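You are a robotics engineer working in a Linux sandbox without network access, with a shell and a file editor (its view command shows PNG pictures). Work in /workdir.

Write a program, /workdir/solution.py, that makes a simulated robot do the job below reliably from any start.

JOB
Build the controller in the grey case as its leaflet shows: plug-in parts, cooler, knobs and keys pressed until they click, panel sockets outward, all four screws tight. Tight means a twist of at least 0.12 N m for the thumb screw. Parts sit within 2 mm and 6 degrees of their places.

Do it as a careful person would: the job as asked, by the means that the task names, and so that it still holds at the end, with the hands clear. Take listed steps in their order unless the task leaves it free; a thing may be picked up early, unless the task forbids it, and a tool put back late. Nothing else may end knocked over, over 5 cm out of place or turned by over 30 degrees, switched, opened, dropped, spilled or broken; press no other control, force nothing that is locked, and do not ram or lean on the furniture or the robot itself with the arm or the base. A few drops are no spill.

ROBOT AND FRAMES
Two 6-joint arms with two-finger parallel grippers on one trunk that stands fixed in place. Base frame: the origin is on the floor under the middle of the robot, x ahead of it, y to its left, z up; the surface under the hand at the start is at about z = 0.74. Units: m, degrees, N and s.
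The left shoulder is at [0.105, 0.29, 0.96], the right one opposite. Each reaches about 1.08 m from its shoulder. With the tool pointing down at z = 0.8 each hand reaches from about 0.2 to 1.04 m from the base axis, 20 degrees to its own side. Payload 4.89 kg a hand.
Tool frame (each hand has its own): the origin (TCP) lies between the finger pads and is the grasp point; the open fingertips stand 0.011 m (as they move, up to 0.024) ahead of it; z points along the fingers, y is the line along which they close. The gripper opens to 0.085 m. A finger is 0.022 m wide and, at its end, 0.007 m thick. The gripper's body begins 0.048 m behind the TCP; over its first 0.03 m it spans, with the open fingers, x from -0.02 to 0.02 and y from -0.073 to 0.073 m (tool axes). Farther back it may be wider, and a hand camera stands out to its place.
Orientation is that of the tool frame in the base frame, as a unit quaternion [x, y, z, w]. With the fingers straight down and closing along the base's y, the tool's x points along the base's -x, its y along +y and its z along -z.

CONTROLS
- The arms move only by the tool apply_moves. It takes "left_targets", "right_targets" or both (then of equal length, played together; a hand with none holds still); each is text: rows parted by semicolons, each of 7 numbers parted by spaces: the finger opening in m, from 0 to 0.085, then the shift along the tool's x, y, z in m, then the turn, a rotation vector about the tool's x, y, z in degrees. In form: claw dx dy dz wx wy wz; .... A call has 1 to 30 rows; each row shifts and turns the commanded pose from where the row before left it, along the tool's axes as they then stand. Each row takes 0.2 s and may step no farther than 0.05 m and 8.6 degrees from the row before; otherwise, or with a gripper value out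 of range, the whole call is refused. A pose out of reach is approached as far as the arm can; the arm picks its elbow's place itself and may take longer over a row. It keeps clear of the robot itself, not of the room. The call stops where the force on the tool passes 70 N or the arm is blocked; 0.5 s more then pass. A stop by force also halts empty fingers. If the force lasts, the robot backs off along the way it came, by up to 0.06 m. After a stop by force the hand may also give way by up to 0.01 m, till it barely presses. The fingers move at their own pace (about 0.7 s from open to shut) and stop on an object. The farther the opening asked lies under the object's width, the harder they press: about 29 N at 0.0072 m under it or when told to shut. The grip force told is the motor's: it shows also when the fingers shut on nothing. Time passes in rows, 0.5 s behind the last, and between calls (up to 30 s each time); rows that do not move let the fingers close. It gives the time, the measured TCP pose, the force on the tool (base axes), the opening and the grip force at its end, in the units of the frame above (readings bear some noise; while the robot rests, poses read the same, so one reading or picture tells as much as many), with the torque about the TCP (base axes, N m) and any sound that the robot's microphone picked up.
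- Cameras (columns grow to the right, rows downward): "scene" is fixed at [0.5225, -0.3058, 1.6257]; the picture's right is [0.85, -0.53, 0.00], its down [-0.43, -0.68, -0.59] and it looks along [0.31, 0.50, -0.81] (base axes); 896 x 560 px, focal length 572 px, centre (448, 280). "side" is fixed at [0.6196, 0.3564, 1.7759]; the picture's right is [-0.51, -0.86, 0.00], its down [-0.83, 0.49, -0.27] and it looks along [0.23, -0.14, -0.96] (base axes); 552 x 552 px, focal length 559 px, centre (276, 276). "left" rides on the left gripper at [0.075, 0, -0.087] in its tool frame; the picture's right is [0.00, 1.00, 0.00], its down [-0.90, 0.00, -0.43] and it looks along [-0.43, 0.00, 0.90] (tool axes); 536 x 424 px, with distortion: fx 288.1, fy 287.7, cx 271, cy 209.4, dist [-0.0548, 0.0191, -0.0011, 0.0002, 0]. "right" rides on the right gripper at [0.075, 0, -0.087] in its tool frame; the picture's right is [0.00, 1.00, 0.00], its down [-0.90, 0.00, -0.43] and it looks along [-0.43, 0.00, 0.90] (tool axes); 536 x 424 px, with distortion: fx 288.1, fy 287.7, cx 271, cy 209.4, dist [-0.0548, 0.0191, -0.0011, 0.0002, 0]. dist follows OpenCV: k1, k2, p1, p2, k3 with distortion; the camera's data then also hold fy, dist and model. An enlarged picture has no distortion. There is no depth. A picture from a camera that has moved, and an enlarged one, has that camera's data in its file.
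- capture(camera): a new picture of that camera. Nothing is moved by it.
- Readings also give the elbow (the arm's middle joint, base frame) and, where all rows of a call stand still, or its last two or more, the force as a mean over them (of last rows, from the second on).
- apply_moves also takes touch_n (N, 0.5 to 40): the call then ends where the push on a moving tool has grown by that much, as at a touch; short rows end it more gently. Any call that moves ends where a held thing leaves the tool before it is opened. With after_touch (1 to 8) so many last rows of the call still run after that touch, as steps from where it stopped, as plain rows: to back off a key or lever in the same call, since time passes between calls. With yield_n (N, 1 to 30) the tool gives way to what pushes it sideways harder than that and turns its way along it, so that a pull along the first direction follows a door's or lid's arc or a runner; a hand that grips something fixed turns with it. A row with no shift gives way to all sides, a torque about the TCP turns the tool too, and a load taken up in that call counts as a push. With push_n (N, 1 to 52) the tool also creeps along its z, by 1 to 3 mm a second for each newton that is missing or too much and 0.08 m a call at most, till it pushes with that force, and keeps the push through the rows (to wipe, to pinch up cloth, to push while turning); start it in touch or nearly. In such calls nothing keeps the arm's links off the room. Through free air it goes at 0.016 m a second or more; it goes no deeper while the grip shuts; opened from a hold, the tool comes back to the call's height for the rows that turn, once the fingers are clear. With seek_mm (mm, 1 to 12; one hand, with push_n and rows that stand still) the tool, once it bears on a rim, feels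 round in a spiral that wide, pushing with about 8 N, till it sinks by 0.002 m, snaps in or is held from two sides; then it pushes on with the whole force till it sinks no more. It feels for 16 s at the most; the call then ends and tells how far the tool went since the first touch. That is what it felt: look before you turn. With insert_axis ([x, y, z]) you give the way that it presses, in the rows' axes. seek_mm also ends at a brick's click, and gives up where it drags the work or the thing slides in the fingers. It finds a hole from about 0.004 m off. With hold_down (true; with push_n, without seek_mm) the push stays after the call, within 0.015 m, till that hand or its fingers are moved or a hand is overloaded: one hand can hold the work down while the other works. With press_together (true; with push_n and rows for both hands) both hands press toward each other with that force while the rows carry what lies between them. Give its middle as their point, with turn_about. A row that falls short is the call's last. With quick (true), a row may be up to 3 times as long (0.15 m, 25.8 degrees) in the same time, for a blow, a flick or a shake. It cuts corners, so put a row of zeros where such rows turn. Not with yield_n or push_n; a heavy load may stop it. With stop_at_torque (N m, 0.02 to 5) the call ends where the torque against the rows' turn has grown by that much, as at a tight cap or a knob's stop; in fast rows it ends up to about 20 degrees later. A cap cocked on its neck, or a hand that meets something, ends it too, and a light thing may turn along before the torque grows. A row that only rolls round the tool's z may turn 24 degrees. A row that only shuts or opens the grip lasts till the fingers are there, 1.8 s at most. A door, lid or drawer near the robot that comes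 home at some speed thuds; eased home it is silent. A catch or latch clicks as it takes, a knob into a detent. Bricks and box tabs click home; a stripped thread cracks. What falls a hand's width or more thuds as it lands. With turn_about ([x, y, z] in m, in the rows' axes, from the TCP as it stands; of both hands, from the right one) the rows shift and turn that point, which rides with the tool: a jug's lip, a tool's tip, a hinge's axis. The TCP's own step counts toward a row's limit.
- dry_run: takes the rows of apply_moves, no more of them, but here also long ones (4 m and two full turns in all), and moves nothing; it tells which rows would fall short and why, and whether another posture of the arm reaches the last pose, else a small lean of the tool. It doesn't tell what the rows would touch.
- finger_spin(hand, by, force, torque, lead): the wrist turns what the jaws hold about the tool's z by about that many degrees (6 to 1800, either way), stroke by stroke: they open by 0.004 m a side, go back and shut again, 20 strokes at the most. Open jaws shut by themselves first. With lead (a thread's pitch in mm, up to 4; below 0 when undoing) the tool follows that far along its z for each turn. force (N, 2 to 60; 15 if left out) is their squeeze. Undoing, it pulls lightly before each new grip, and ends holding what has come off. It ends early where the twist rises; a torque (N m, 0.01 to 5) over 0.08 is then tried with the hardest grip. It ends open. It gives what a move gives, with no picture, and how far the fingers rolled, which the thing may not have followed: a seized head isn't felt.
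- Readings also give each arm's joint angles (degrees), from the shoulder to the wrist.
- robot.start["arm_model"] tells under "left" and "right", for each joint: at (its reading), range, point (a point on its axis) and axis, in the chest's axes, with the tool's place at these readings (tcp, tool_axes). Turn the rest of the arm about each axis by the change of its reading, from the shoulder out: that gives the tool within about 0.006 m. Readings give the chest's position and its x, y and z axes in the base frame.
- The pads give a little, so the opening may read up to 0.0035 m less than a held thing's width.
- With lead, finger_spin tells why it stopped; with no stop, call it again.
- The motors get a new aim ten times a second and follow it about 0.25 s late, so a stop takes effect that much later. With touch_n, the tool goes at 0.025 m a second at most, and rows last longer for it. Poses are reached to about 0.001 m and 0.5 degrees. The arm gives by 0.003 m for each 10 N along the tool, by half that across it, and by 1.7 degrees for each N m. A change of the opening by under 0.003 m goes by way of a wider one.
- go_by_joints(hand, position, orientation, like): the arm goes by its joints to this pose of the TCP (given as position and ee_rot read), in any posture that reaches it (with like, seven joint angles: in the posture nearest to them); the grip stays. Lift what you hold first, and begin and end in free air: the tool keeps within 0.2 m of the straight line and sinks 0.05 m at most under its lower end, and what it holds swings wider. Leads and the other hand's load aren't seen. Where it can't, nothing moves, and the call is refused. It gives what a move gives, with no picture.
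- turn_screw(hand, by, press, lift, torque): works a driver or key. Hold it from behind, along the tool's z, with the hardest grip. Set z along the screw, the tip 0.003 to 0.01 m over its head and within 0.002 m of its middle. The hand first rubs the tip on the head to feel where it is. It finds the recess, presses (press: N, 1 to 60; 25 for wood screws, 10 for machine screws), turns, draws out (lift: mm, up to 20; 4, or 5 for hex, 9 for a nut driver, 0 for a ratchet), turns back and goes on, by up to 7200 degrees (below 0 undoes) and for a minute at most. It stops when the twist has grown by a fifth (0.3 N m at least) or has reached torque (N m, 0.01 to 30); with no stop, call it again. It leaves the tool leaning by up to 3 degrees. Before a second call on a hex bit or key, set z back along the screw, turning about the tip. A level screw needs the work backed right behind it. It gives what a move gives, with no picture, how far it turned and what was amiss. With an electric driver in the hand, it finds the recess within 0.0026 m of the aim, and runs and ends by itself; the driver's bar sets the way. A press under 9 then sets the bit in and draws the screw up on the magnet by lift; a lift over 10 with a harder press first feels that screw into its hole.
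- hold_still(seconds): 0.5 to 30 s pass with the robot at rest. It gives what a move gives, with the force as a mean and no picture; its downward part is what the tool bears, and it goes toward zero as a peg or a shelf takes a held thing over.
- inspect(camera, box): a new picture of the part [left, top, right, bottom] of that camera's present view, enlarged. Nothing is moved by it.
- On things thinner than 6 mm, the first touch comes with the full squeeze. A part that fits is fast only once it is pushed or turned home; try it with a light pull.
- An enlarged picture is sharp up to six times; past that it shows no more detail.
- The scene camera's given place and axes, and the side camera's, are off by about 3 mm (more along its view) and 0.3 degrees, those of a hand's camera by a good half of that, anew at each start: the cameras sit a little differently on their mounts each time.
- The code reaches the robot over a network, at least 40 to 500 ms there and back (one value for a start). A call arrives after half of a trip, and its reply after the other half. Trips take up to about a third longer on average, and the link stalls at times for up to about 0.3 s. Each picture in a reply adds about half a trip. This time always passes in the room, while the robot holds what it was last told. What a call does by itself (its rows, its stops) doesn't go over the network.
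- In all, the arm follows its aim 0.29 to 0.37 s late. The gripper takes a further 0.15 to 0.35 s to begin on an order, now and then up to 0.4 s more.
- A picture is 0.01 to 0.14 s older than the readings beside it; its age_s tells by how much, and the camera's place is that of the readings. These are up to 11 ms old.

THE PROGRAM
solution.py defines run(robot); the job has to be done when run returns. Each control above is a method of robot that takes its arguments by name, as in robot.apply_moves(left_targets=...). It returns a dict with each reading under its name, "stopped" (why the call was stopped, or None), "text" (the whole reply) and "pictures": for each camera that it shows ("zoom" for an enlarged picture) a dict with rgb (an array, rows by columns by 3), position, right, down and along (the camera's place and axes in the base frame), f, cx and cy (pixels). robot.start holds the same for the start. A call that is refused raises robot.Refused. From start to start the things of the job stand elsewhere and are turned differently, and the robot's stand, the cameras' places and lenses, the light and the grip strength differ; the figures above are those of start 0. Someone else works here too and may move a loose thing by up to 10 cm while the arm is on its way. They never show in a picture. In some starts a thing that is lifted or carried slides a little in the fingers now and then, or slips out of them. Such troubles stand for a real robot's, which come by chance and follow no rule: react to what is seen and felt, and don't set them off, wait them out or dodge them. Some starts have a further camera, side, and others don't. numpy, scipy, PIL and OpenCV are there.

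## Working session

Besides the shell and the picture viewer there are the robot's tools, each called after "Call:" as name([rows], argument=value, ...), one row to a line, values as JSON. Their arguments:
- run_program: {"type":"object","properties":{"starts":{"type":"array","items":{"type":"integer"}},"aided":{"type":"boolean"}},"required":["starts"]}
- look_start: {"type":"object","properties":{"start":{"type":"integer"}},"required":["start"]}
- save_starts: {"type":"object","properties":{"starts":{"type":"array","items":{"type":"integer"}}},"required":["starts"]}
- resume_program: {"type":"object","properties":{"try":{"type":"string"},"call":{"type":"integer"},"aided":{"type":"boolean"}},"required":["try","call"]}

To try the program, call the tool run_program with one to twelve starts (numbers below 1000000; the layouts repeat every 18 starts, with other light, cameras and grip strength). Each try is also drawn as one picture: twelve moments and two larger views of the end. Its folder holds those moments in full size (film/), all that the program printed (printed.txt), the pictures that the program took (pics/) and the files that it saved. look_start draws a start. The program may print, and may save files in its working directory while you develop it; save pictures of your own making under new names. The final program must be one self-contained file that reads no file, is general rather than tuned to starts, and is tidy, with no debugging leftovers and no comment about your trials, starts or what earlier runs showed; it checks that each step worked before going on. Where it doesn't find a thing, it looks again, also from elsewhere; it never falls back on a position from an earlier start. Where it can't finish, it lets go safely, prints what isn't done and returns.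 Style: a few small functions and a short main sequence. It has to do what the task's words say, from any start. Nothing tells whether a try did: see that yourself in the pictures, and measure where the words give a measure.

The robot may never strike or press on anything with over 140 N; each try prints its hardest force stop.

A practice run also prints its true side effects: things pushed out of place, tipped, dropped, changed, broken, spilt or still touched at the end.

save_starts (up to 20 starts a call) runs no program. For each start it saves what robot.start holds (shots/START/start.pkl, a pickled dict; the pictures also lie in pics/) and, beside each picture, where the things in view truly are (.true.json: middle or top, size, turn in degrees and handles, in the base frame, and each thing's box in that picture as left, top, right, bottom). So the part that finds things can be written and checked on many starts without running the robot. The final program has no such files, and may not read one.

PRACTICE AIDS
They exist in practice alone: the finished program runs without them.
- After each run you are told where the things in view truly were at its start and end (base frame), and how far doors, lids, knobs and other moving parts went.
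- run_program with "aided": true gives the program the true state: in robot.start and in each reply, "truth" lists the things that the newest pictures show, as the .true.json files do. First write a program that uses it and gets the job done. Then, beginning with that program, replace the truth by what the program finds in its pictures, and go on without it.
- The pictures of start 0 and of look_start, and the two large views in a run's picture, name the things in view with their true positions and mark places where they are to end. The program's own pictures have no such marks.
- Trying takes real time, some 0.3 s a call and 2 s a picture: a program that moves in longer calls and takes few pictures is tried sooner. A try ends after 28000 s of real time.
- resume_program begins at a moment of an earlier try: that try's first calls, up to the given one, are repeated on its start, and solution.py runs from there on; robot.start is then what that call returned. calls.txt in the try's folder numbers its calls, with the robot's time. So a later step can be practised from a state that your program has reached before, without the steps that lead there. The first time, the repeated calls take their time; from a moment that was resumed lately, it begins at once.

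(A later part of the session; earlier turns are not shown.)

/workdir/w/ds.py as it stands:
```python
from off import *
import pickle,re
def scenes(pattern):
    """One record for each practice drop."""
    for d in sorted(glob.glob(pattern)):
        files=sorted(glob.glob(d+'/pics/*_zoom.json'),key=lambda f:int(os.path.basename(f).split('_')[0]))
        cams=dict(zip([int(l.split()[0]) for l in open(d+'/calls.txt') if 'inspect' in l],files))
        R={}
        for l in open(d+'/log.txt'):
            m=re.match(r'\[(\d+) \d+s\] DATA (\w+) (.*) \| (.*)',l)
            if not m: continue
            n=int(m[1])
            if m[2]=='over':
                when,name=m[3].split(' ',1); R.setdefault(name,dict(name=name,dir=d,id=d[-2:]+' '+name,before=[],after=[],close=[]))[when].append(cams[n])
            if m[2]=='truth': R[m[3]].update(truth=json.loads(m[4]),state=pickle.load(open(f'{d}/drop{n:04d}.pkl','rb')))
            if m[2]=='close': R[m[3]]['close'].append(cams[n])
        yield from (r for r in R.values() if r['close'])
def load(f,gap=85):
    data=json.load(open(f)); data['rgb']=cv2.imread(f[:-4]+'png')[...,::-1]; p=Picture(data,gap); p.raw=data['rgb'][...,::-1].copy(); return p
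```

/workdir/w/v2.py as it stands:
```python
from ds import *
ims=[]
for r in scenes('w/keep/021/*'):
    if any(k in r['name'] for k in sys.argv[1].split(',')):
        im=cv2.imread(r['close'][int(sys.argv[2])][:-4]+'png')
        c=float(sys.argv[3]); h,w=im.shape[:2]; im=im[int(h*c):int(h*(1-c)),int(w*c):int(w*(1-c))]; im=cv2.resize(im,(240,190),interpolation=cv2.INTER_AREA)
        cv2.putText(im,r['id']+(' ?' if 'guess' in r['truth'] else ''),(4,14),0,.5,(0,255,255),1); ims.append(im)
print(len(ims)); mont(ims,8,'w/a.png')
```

View /workdir/w/a.png

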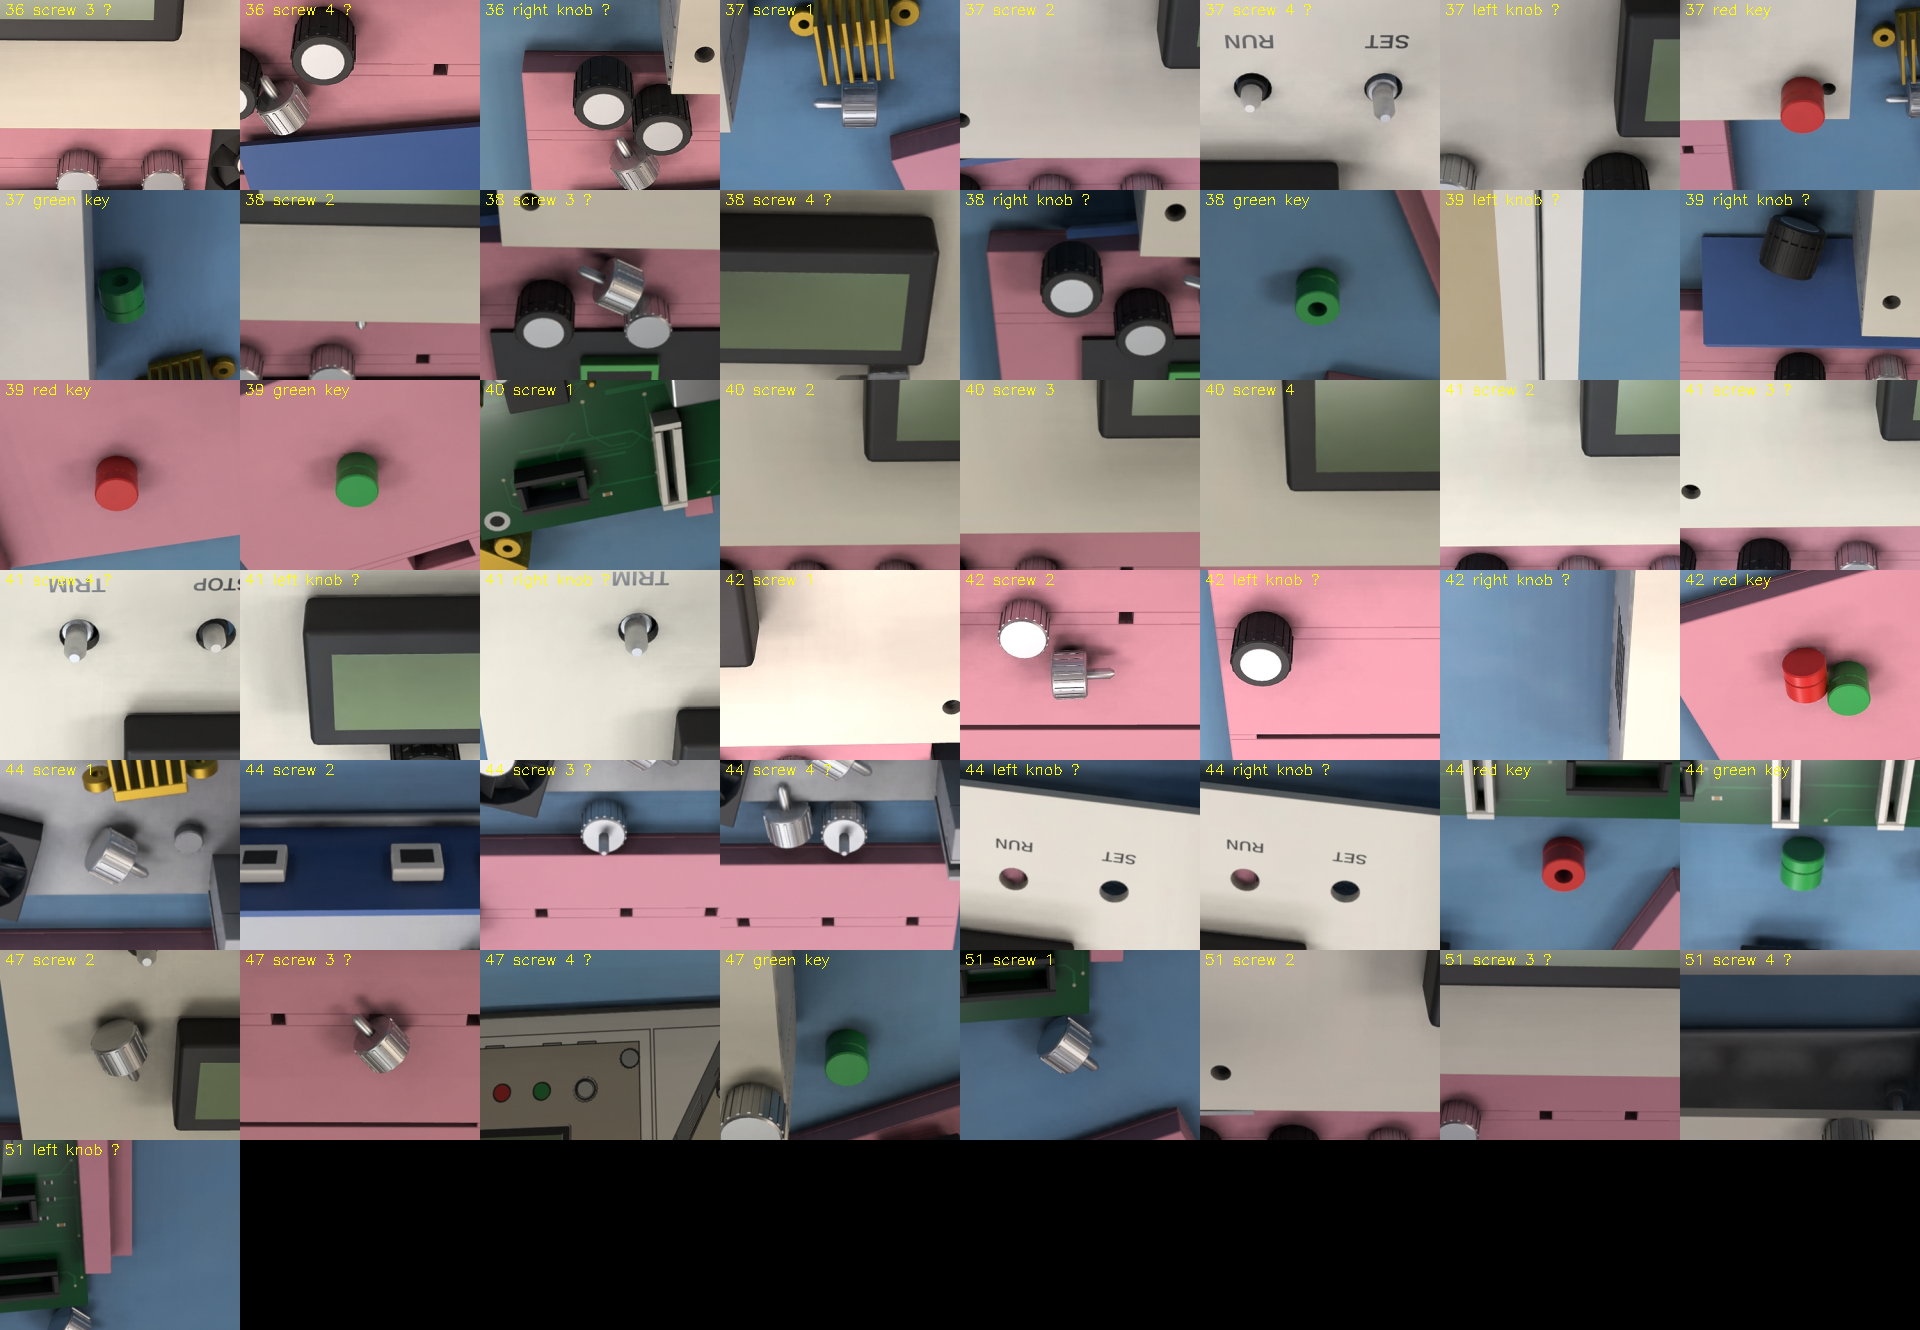

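```bash
cd /workdir && python3 w/v2.py fan,cooler,panel,board,cover 0 0.02
```

```text
33
```

View /workdir/w/a.png

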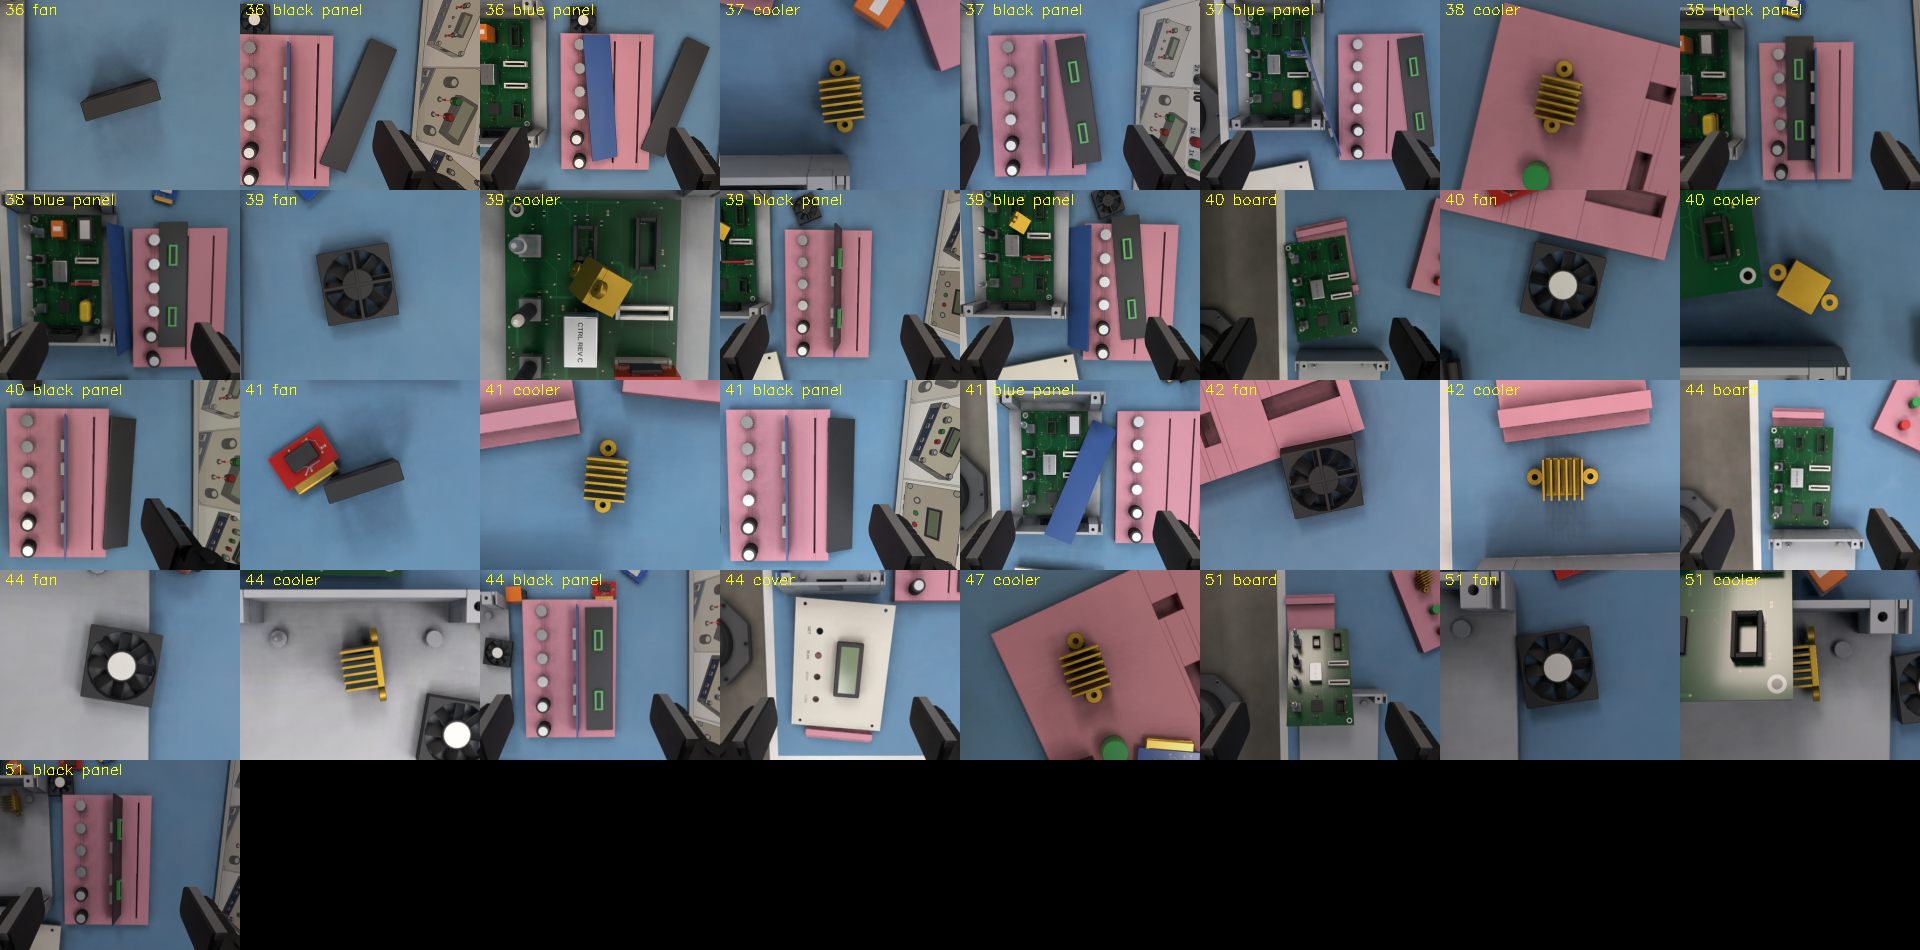

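```bash
cd /workdir; ls; ls s w runs w/keep; wc -l s/*.py w/*.py; cat mk.sh
```

```text
mk.sh
pics
runs
s
shots
solution.py
start0
w
runs:
002_start7
003_start7
004_start3
005_start0
006_start6
007_start16
008_start3
009_start3
010_start12
010_start14
010_start6
010_start9
011_start14
011_start6
012_start14
012_start6
013_start1
013_start10
013_start12
013_start17
013_start4
013_start6
014_start6
015_start6
016_start6
017_start4
017_start6
018_start19
018_start20
018_start4
018_start6
019_start19
019_start21
019_start23
019_start25
019_start26
019_start27
019_start28
019_start29
019_start30
019_start31
019_start33
019_start35
020_start36
020_start37
020_start38
020_start39
020_start41
020_start44
020_start47
020_start51
021_start36
021_start37
021_start38
021_start39
021_start40
021_start41
021_start42
021_start44
021_start47
021_start51

s:
a_base.py
b_shape.py
c_model.py
d_see.py
e_find.py
f_bench.py
g_act.py
h_run.py

w:
a.png
an5.py
b.png
c.png
cal4.py
dat.py
dev.py
devlib.py
ds.py
ed.py
err13.pkl
fb.py
fc.py
fp.py
fr.py
harness.py
keep
lc
lg
m.py
m0.png
m1.png
m2.png
mont.py
o1.py
o2.py
o3.py
o4.py
o5.py
oc.py
off.py
pfit.py
reach.py
t1.py
t10.py
t11.py
t2.py
t3.py
t4.py
t5.py
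t6.py
t7.py
t8.py
t9.py
tab.py
tools.py
v.png
v1.py
v2.py
v3.py
v4.py
v5.py

w/keep:
013_start1
013_start10
013_start12
013_start17
013_start4
013_start6
018
019
020
021
036_zoom.json
036_zoom.png
038_zoom.json
038_zoom.png
040_zoom.json
040_zoom.png
043_zoom.json
043_zoom.png
  170 s/a_base.py
   73 s/b_shape.py
  118 s/c_model.py
  104 s/d_see.py
   56 s/e_find.py
  109 s/f_bench.py
  160 s/g_act.py
   24 s/h_run.py
   12 w/an5.py
   33 w/cal4.py
   44 w/dat.py
   10 w/dev.py
   63 w/devlib.py
   19 w/ds.py
    4 w/ed.py
   17 w/fb.py
   19 w/fc.py
   35 w/fp.py
   23 w/fr.py
   62 w/harness.py
   15 w/m.py
   12 w/mont.py
   15 w/o1.py
   63 w/o2.py
   16 w/o3.py
   13 w/o4.py
   29 w/o5.py
    5 w/oc.py
   23 w/off.py
   63 w/pfit.py
   26 w/reach.py
   21 w/t1.py
   32 w/t10.py
   54 w/t11.py
   28 w/t2.py
   29 w/t3.py
   27 w/t4.py
   16 w/t5.py
   26 w/t6.py
   28 w/t7.py
   22 w/t8.py
   41 w/t9.py
    8 w/tab.py
   34 w/tools.py
   15 w/v1.py
    8 w/v2.py
   25 w/v3.py
    7 w/v4.py
   15 w/v5.py
 1871 total
#!/bin/bash
cd /workdir; cat s/[a-z]_*.py w/harness.py "$@" > solution.py; python3 -c "import ast;ast.parse(open('solution.py').read())"
```

```bash
cd /workdir; cat s/a_base.py s/b_shape.py
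```

```text
"""Builds the controller in the grey case as its leaflet shows.

Lengths are in mm, angles in degrees, poses are 4 x 4 matrices. Each thing has its own frame:
x to the right, y to the back, z up. The left hand builds; the right one helps to slide things.
"""
import itertools
from dataclasses import dataclass, field

import cv2
import numpy as np
from numpy.linalg import inv, norm
from scipy.optimize import least_squares
from scipy.spatial.transform import Rotation

TABLE = 740
SHOULDER = np.array([60, 420, 960])
DOWN = np.diag([-1.0, 1, -1, 1])


class Trouble(Exception):
    """A step did not work."""


# ---------------------------------------------------------------- poses

def frame(x=0, y=0, z=0, yaw=0, pitch=0, roll=0):
    pose = np.eye(4)
    pose[:3, :3] = Rotation.from_euler('ZYX', [yaw, pitch, roll], degrees=True).as_matrix()
    pose[:3, 3] = x, y, z
    return pose


def twist(step):
    """The pose of a shift and a rotation vector."""
    pose = np.eye(4)
    pose[:3, :3] = Rotation.from_rotvec(step[3:], degrees=True).as_matrix()
    pose[:3, 3] = step[:3]
    return pose


def between(a, b):
    """The shift and the rotation vector from pose a to pose b, in a's axes."""
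    step = inv(a) @ b
    return np.r_[step[:3, 3], Rotation.from_matrix(step[:3, :3]).as_rotvec(degrees=True)]


def carried(pose, points):
    return np.asarray(points, float) @ pose[:3, :3].T + pose[:3, 3]


def heading(pose):
    return np.degrees(np.arctan2(pose[1, 0], pose[0, 0]))


def raised(pose, by):
    return frame(z=by) @ pose


def tool(x, y, z, yaw=0, lean=0):
    """A tool pose with the fingers down; they point along the heading yaw by the lean."""
    return frame(x, y, z, yaw, -lean) @ DOWN


def path(stations, step):
    """The poses, one a row, along straight lines from the first station through the others."""
    poses = []
    for start, goal in zip(stations, stations[1:]):
        way = between(start, goal)
        n = int(np.ceil(max(norm(way[:3]) / step, norm(way[3:]) / min(8, step / 2), 0.01)))
        poses += [start @ twist(way * i / n) for i in range(1, n + 1)]
    return poses


def tip(gap):
    """How far the fingertips stand ahead of the TCP."""
    return np.interp(gap, [0, 20, 40, 60, 85], [24.6, 24.7, 23.1, 19.6, 11.7])


# ---------------------------------------------------------------- arms

def posture(pose):
    """For a pose of the left tool: how far the arm is short of reaching it, the wrist's roll, and the arm's heading."""
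    wrist = carried(pose, (0, 0, -242)) - SHOULDER
    turn = np.arctan2(wrist[1], wrist[0]) + np.arcsin(134 / norm(wrist[:2]))
    across = np.array([-np.sin(turn), np.cos(turn), 0])
    link = np.cross(pose[:3, 2], across)
    link /= norm(link)
    roll = np.arctan2(-link @ pose[:3, 1], -link @ pose[:3, 0])
    return norm(wrist + 134 * across - 100 * link) - 812, np.degrees(roll), np.degrees(turn)


def within_reach(pose):
    """The pose, drawn toward the shoulder as far as it must be."""
    way = pose[:2, 3] - SHOULDER[:2]
    return frame(*-1.1 * max(posture(pose)[0], 0) * way / norm(way)) @ pose


class Hand:
    """One arm: its commanded pose (aim), its measured pose (at) and its fingers."""

    def __init__(self, robot, side):
        self.robot, self.side, self.clicks = robot, side, 0
        self.read(robot.start)
        self.aim, self.opening = self.at, min(self.gap, 85)

    def read(self, reply):
        self.at = frame(*np.multiply(reply[self.side + '_position'], 1000))
        self.at[:3, :3] = Rotation.from_quat(reply[self.side + '_ee_rot']).as_matrix()
        self.force = np.array(reply[self.side + '_ft_force'])
        self.gap = reply[self.side + '_finger_gap'] * 1000
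        self.stopped, self.text = reply.get('stopped'), reply.get('text', '')
        self.clicks += 'snap' in self.text.partition('heard')[2] or 'click' in self.text.partition('heard')[2]

    @property
    def pose(self):
        return self.at

    def rows(self, poses):
        steps = [between(a, b) for a, b in zip([self.aim, *poses], poses)]
        return '; '.join(' '.join(f'{v:.6f}' for v in [self.opening / 1000, *s[:3] / 1000, *s[3:]]) for s in steps)

    def move(self, *goals, opening=None, step=40, rest=0, **options):
        """Goes through the goals; tells whether it got to the end."""
        self.opening = self.opening if opening is None else opening
        poses = path([self.aim, *(goals or [self.aim])], step)
        return play({self: poses + poses[-1:] * rest}, **options)

    def grip(self, opening):
        self.move(opening=opening)

    def settle(self, goal, within=0.45):
        """Each move lands a little off, so it bobs up and down till it stands right over the goal."""
        for i in range(14):
            self.move(raised(goal, 0.7 * (-1) ** i))
            if i:
                self.aim = self.aim @ twist(between(self.aim, self.at) * 0.35)
            if norm(between(goal, self.at)[:2]) < within:
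                return

    def push(self, force, goal, **options):
        """Creeps along the fingers with this force till it gets no farther, then eases off.

        Gives how far it stays short of the goal.
        """
        for _ in range(5):
            before, clicks = self.at, self.clicks
            self.move(rest=9, push_n=force, **options)
            if options or self.clicks > clicks or between(before, self.at)[2] < 0.5 or between(goal, self.at)[2] > 2:
                break
        for _ in range(3):
            if self.force @ self.at[:3, 2] < -3:
                self.move(rest=7, push_n=1)
        self.aim = self.at
        return between(self.at, goal)[2]


def play(paths, **options):
    """Plays one path for each hand, together."""
    n = max(map(len, paths.values()))
    paths = {hand: poses + poses[-1:] * (n - len(poses)) for hand, poses in paths.items()}
    for i in range(0, n, 30):
        rows = {hand.side + '_targets': hand.rows(poses[i:i + 30]) for hand, poses in paths.items()}
        reply = next(iter(paths)).robot.apply_moves(**rows, **options)
        cut_short = reply['stopped'] or 'out of reach' in reply['text']
        for hand, poses in paths.items():
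            hand.read(reply)
            hand.aim = hand.at if cut_short else poses[:i + 30][-1]
        if cut_short:
            return False
    return True


# ---------------------------------------------------------------- shapes

@dataclass
class Shape:
    """Samples on a thing's edges, and boxes (images of the unit cube) that hide what lies behind them.

    A sample is a point, the edge's direction there, and +1 or -1 where the left of it is known to be
    the brighter or the darker side.
    """
    edges: np.ndarray = field(default_factory=lambda: np.zeros((0, 7)))
    boxes: np.ndarray = field(default_factory=lambda: np.zeros((0, 4, 4)))

    def __add__(self, other):
        return Shape(np.r_[self.edges, other.edges], np.r_[self.boxes, other.boxes])

    def at(self, pose):
        edges = np.c_[carried(pose, self.edges[:, :3]), self.edges[:, 3:6] @ pose[:3, :3].T, self.edges[:, 6]]
        return Shape(edges, pose @ self.boxes)

    def hides(self, points, eye):
        if not len(self.boxes):
            return np.zeros(len(points), bool)
        back = inv(self.boxes)
        ray = (eye - points) / norm(eye - points, axis=1)[:, None]
        start = np.einsum('bij,nj->nbi', back[:, :3, :3], points) + back[:, :3, 3]
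        way = np.einsum('bij,nj->nbi', back[:, :3, :3], ray) + 1e-12
        a, b = (-0.5 - start) / way, (0.5 - start) / way
        return (np.maximum(a, b).min(2) > np.maximum(np.minimum(a, b).max(2), 0) + 0.6).any(1)


def join(shapes):
    return sum(shapes, Shape())


def line(a, b, bright=0):
    a, b = np.array(a, float), np.array(b, float)
    n = int(np.sqrt(norm(b - a)) * 1.5) + 1
    along = (np.arange(n)[:, None] + 1) / (n + 1)
    return Shape(np.c_[a + (b - a) * along, np.tile([*(b - a) / norm(b - a), bright], (n, 1))])


def corners(x, y, z, width, depth):
    return [(x + i * width / 2, y + j * depth / 2, z) for i, j in ((-1, -1), (1, -1), (1, 1), (-1, 1))]


def rim(x, y, z, width, depth, bright=0):
    c = corners(x, y, z, width, depth)
    return join(line(c[i - 1], c[i], bright) for i in range(4))


def circle(x, y, z, radius, bright=0):
    n = int(8 + 2.5 * radius)
    c, s = np.cos(np.arange(n) * 2 * np.pi / n), np.sin(np.arange(n) * 2 * np.pi / n)
    return Shape(np.c_[x + radius * c, y + radius * s, np.full(n, z), -s, c, np.zeros(n), np.full(n, bright)])


def solid(x, y, width, depth, bottom, top):
    return Shape(boxes=(frame(x, y, (bottom + top) / 2) @ np.diag([width, depth, top - bottom, 1]))[None])


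def block(x, y, width, depth, bottom, top):
    posts = join(line(c, (*c[:2], top)) for c in corners(x, y, bottom, width, depth))
    return rim(x, y, top, width, depth) + rim(x, y, bottom, width, depth) + posts + solid(x, y, width, depth, bottom, top)


def gripper(gap):
    end = tip(gap)
    fingers = join(solid(0, side * (gap / 2 + 3.7), 23, 8, end - 40, end + 0.5) +
                   solid(0, side * (gap / 2 + 8), 24, 14, end - 45, end - 5) +
                   solid(0, side * (gap / 2 + 38), 38, 74, -140, end - 42) for side in (1, -1))
    return fingers + solid(0, 0, 40, 150, -140, -40)
```

```bash
cd /workdir; cat s/c_model.py s/d_see.py
```

```text
# ---------------------------------------------------------------- the things

QUARTERS = list(itertools.product((1, -1), repeat=2))
SHAFTS = [(-54, 51.3), (-17, 47.3), (17, 47.3), (54, 51.3)]
SOCKETS = [(-56, 32, 29.6), (54, 32, 21.6), (-56, -4, 19.6)]

BOARD = (rim(0, 0, 0, 164, 104) + solid(0, 0, 164, 104, -1.6, 0) +
         rim(0, -6, 15, 29.1, 18.9) + solid(0, -6, 29.4, 19.4, 0, 14.8) + rim(52, -5, 2, 17.4, 17.4) +
         join(circle(s * 75, s * 45, 0, 4.26, 1) + circle(s * 75, s * 45, 0, 2.4, -1) +
              rim(s * 16, 31, 7.2, 8.1, 33.6, 1) + solid(s * 16, 31, 8, 33.6, 0, 7.2) for s in (1, -1)) +
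         join(rim(x, y, 7.2, w, 13.6) + rim(x, y, 0, w, 13.6) + solid(x, y, w, 13.6, 0, 7.2) for x, y, w in SOCKETS) +
         join(circle(x, -36, top, 1.33) + solid(x, -36, 9, 9, 0, top - 7) +
              rim(x, -36, 8, 12.8, 12.8) + solid(x, -36, 12.8, 12.8, 0, 8) for x, top in SHAFTS))

CASE = (solid(0, 0, 200, 148, 0, 5) + rim(89.6, 0, 19.3, 12.6, 46.2) + solid(84.3, 0, 2, 46, 0, 19.3) +
        join(line((s * 100, -74, 48), (s * 100, 74, 48)) + line((s * 96, -54, 48), (s * 96, 54, 48)) +
             line((-84, s * 74, 5), (84, s * 74, 5)) + solid(s * 98, 0, 4, 148, 0, 48) for s in (1, -1)) +
        join(circle(s * 92, t * 60, 48, 2.4, -1) + circle(s * 75, t * 45, 10.5, 4.9) + solid(s * 92, t * 64, 16, 20, 0, 48) +
             line((s * 84, t * 54, 48), (s * 84, t * 67, 48)) + line((s * 84, t * 54, 48), (s * 96, t * 54, 48)) +
             line((s * 84, t * 74, 48), (s * 100, t * 74, 48)) + line((s * 84, t * 67.1, 48), (s * 96, t * 67.1, 48)) +
             line((s * 84, t * 74, 5), (s * 84, t * 74, 48)) for s, t in QUARTERS))

COVER = (rim(0, 0, 0, 200, 148) + solid(0, 0, 200, 148, -4, 0) + rim(0, 12, 16, 70, 26, 1) +
         rim(0, 12, 0, 83.4, 39.4, -1) + rim(0, 12, 16, 83, 39) + solid(0, 12, 83, 39, 0, 15.8) +
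         join(circle(s * 92, t * 60, 0, 2.45, -1) for s, t in QUARTERS) +
         join(circle(x, -36, 0, 5.15, -1) for x, _ in SHAFTS))

BATTERY = (solid(0, 0, 27, 11, -21, -1.6) + line((-9, 6.1, -1), (9, 6.1, -1)) + line((-9, -6.6, -21.7), (9, -6.6, -21.7)) +
           line((-9, -7.7, -10.4), (9, -7.7, -10.4), 1) + line((-9, -7.7, -13), (9, -7.7, -13), -1) +
           join(line((s * 14.2, -4, -4), (s * 14.2, 4, -4)) + line((s * 14.4, -4, -11.5), (s * 14.4, 4, -11.5)) for s in (1, -1)))
BRICK = block(0, 0, 31.7, 18.9, -19.3, 0) + rim(0, 0, 0, 23.9, 12.9, 1)
RELAY = block(0, 0, 20.8, 15, -23.2, 0) + rim(0, 0, 0, 5.9, 9.9, 1)
CARD = block(0, 0, 2.4, 35.7, -22.2, 0) + solid(0, 0, 8, 20, -16, -6)
FAN = block(0, 0, 9.8, 39.8, -40, 0)
COOLER = (join(rim(4.1 * i - 10.25, 0, 0, 1, 21.5, 1) for i in range(6)) + solid(0, 0, 22, 22, -22, -0.5) +
          join(circle(s * 16, 0, -17.8, 4.43) + circle(s * 16, 0, -17.8, 1.74, -1) for s in (1, -1)))
PANEL = block(0, 0, 187, 2.5, -42, 0)
SCREW = circle(0, 0, 0, 7.48) + solid(0, 0, 11, 11, -12, -0.3)
KNOB = circle(0, 0, 0, 6.83, 1) + solid(0, 0, 15, 15, -17, -0.8)
KEY = circle(0, 0, 0, 7.05) + circle(0, 0, -12.5, 7.55) + solid(0, 0, 12, 12, -13, -0.3)


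@dataclass(eq=False)
class Thing:
    """Something on the bench. It lies at offset in the frame of its base, or of the robot if it has none.

    A thing that stands alone is sought by its colour, in a plan drawn at the given level above the table.
    """
    name: str
    shape: Shape
    size: tuple = None
    colour: str = None
    level: float = 0
    base: object = None
    offset: np.ndarray = None

    @property
    def pose(self):
        return self.base.pose @ self.offset if self.base else self.offset

    @property
    def root(self):
        return self.base.root if isinstance(self.base, Thing) else self


@dataclass(eq=False)
class Part(Thing):
    """A thing to be built in at seat in its host's frame.

    grasp is the tool's pose on it, width what the fingers then span, lead the height over the seat at which
    it meets its guides, and press the force that sends it home.
    """
    host: Thing = None
    seat: np.ndarray = None
    grasp: np.ndarray = None
    width: float = 0
    lead: float = 0
    press: float = 0


def make_things():
    """All things by name, with the parts in the leaflet's order."""
    things = {}

    def add(thing):
        things[thing.name] = thing
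        return thing

    def part(name, shape, base, offset, host, seat, width, depth, lead, press, side=90, x=0, y=0, **more):
        grasp = tool(x, y, tip(width) - depth, side)
        return add(Part(name, shape, base=base, offset=offset, host=host, seat=seat, grasp=grasp,
                        width=width, lead=lead, press=press, **more))

    case = add(Thing('case', CASE, (200, 148), 'grey'))
    left = add(Thing('parts pad', rim(0, 0, 0, 150, 180) + solid(0, 0, 150, 180, -13, 0), (150, 180), 'pink', 13))
    right = add(Thing('panel pad', rim(0, 0, 0, 210, 140) + solid(0, 0, 210, 140, -13, 0), (210, 140), 'pink', 13))
    board = part('board', BOARD, None, None, case, frame(z=12), 30, -4, 9, 0, y=-6,
                 size=(164, 104), colour='green', level=15.9)
    part('battery', BATTERY, left, frame(48, 7.7, 25.1), board, frame(54, 32, 32.2), 29, 16, 7, 30)
    part('power brick', BRICK, left, frame(0, 7.7, 19.2), board, frame(-56, 32, 26.2), 32, 14, 7, 30)
    part('relay', RELAY, left, frame(-48, 7.7, 23.3, 90), board, frame(-56, -4, 30.2), 21, 16, 7, 30)
    part('red card', CARD, left, frame(0, 61.7, 22.1), board, frame(16, 31, 29.2), 8, 16, 7, 30)
    part('blue card', CARD, left, frame(-48, 61.7, 22.1), board, frame(-16, 31, 29.2), 8, 16, 7, 30)
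    part('fan', FAN, left, frame(48, 61.7, 30), case, frame(90.5, 0, 45), 40, 18, 15, 0, side=0, x=-8.3)
    part('cooler', COOLER, left, frame(-38, -50, 22.1), board, frame(52, -5, 24), 22, 12, 8, 30)
    part('black panel', PANEL, right, frame(0.8, 50.2, 32), case, frame(0, 69.8, 47), 2.5, 14, 43, 0, side=0)
    part('blue panel', PANEL, right, frame(0.8, 10.8, 32), case, frame(0, -69.8, 47), 2.5, 14, 43, 0, side=0)
    cover = part('cover', COVER, None, None, case, frame(z=52), 40, -3, 16, 0, side=0, y=12,
                 size=(200, 148), colour='grey', level=18.2)
    for i, (s, t) in enumerate([(-1, 1), (1, -1), (1, 1), (-1, -1)]):
        part(f'screw {i + 1}', SCREW, right, frame(34 * i - 87.2, -40.4, 12.3), cover, frame(s * 92, t * 60, 12), 16, 9, 10, 0)
    for name, x, shaft in ('left knob', 50.7, -54), ('right knob', 87.6, 54):
        part(name, KNOB, right, frame(x, -40.4, 17.3), cover, frame(shaft, -36, 18.5), 21, 11, 11, 30, side=0)
    for name, x, shaft in ('red key', 52, 17), ('green key', 14, -17):
        part(name, KEY, left, frame(x, -50, 13.1), cover, frame(shaft, -36, 14), 15, 9, 7, 30)
    return things


# ---------------------------------------------------------------- seeing

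MOUNT = np.array([[0, -0.9027, -0.4302, 75], [1, 0, 0, 0], [0, -0.4302, 0.9027, -87], [0, 0, 0, 1]])
FLAT = np.array([10, 10, 0, 0, 0, 5])


class Picture:
    """One undistorted picture of the hand's camera."""

    def __init__(self, data, gap):
        self.image = cv2.GaussianBlur(np.asarray(data['rgb'], np.float32), (0, 0), 0.8)
        self.pose = frame(*np.multiply(data['position'], 1000))
        self.pose[:3, :3] = Rotation.from_matrix(np.transpose([data['right'], data['down'], data['along']])).as_matrix()
        self.focal, self.centre = data['f'], np.array([data['cx'], data['cy']]) - 0.5
        self.tool = self.pose @ inv(MOUNT)
        self.fingers = gripper(gap).at(self.tool)

    def project(self, points, error):
        """Pixels of the points; error holds the mount's shift and turn and the focal length's excess in per cent."""
        seen = carried(inv(self.pose @ twist(error[:6])), points)
        return seen[:, :2] / np.maximum(seen[:, 2:], 1) * self.focal * (1 + error[6] / 100) + self.centre

    def shows(self, points, error, around):
        pixels = self.project(points, error)
        inside = ((pixels > 5) & (pixels < np.array(self.image.shape[1::-1]) - 6)).all(1)
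        inside[inside] = ~(around + self.fingers).hides(points[inside], self.pose[:3, 3])
        return inside

    def sample(self, pixels):
        return cv2.remap(self.image, pixels.astype(np.float32), None, cv2.INTER_LINEAR, borderMode=cv2.BORDER_REPLICATE)


def profiles(picture, shape, pose, error, around, span):
    """For the visible samples: the contrast across the edge at each half pixel up to span away, and how far
    the edge moves across itself with each of the pose's six and the camera's seven numbers."""
    placed = shape.at(pose)
    edges = shape.edges[picture.shows(placed.edges[:, :3], error, around + placed)]
    if not len(edges):
        return np.zeros((0, 4 * span + 1)), np.zeros((0, 13))

    def project(points, step):
        return picture.project(carried(pose @ twist(step[:6]), points), error + step[6:])

    pixels = project(edges[:, :3], np.zeros(13))
    along = project(edges[:, :3] + 0.1 * edges[:, 3:6], np.zeros(13)) - pixels
    along /= norm(along, axis=1)[:, None]
    across = np.c_[along[:, 1], -along[:, 0]]
    rates = np.transpose([((project(edges[:, :3], step) - pixels) * across).sum(1) * 100 for step in np.eye(13) / 100])
    offsets = np.arange(-2 * span - 1, 2 * span + 2)[:, None] / 2
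    colour = sum(picture.sample((pixels + k * along)[:, None] + offsets * across[:, None]) for k in (-2, 0, 2)) / 3
    change = colour[:, 2:] - colour[:, :-2]
    return norm(change, axis=2) * (edges[:, 6:] * change.sum(2) >= 0), rates


def peaks(contrast):
    """The offset in pixels and the height of each profile's peak, near ones preferred."""
    n, rows = contrast.shape[1], np.arange(len(contrast))
    inner = contrast[:, 1:-1]
    is_peak = (inner >= contrast[:, :-2]) & (inner >= contrast[:, 2:])
    k = (np.sqrt(inner) * is_peak * np.exp(-np.linspace(-1, 1, n - 2) ** 2)).argmax(1) + 1
    a, b, c = contrast[rows, k - 1], contrast[rows, k], contrast[rows, k + 1]
    shift = np.clip((a - c) / np.minimum(a - 2 * b + c, -1e-6), -1, 1) / 2
    return (k + shift - n // 2) / 2, b * is_peak[rows, k - 1]


def best_step(contrast, rates, reach, free):
    """Tries a grid of steps that move the edges by up to reach pixels; gives the one that meets most contrast."""
    gains = np.maximum(np.percentile(abs(rates[:, free]), 90, axis=0), 0.5)
    grid = np.zeros((21 ** len(free), 13))
    grid[:, free] = np.array(list(itertools.product(np.linspace(-reach, reach, 21), repeat=len(free)))) / gains
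    strength = cv2.GaussianBlur(np.sqrt(np.minimum(contrast, 25)), (0, 0), reach / 6, sigmaY=0.01)
    n = contrast.shape[1]
    k = np.clip(np.rint(2 * grid @ rates.T).astype(int) + n // 2, 0, n - 1)
    return grid[strength[np.arange(len(rates)), k].sum(1).argmax()]


def fit(pictures, shape, pose, error, around=Shape(), doubt=FLAT, reach=0, spans=(5, 3, 3, 3)):
    """Lays the shape's edges on the pictures, after a search of up to reach pixels.

    doubt holds the spread of the pose's six numbers and, to calibrate, of the camera's seven.
    Gives the pose, the camera's error and the share of the visible samples that lie on an edge.
    """
    doubt = np.r_[doubt, np.zeros(13 - len(doubt))]
    total, share = np.zeros(13), 0
    for i, span in enumerate([2 * reach] * (reach > 0) + list(spans)):
        found = [profiles(p, shape, pose, error, around, span) for p in pictures]
        contrast, rates = (np.concatenate(part) for part in zip(*found))
        if len(rates) < 12:
            return pose, error, 0
        if reach and i == 0:
            some = slice(None, None, len(rates) // 400 + 1)
            step = best_step(contrast[some], rates[some], reach, [k for k in np.argsort(-doubt[:6])[:3] if doubt[k]])
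        else:
            offset, height = peaks(contrast)
            step, scaled = np.zeros(13), rates * doubt
            for _ in range(6):
                weight = np.clip(height / 6 - 0.3, 0, 1) / (1 + ((offset - rates @ step) * 5 / span) ** 2)
                normal = scaled.T * weight
                step = doubt * np.linalg.solve(normal @ scaled + np.eye(13), normal @ offset - total / (doubt + 1e-9))
            share = np.mean((abs(offset - rates @ step) < 1) & (height > 3))
        pose, error, total = pose @ twist(step[:6]), error + step[6:], total + step
    return pose, error, share
```

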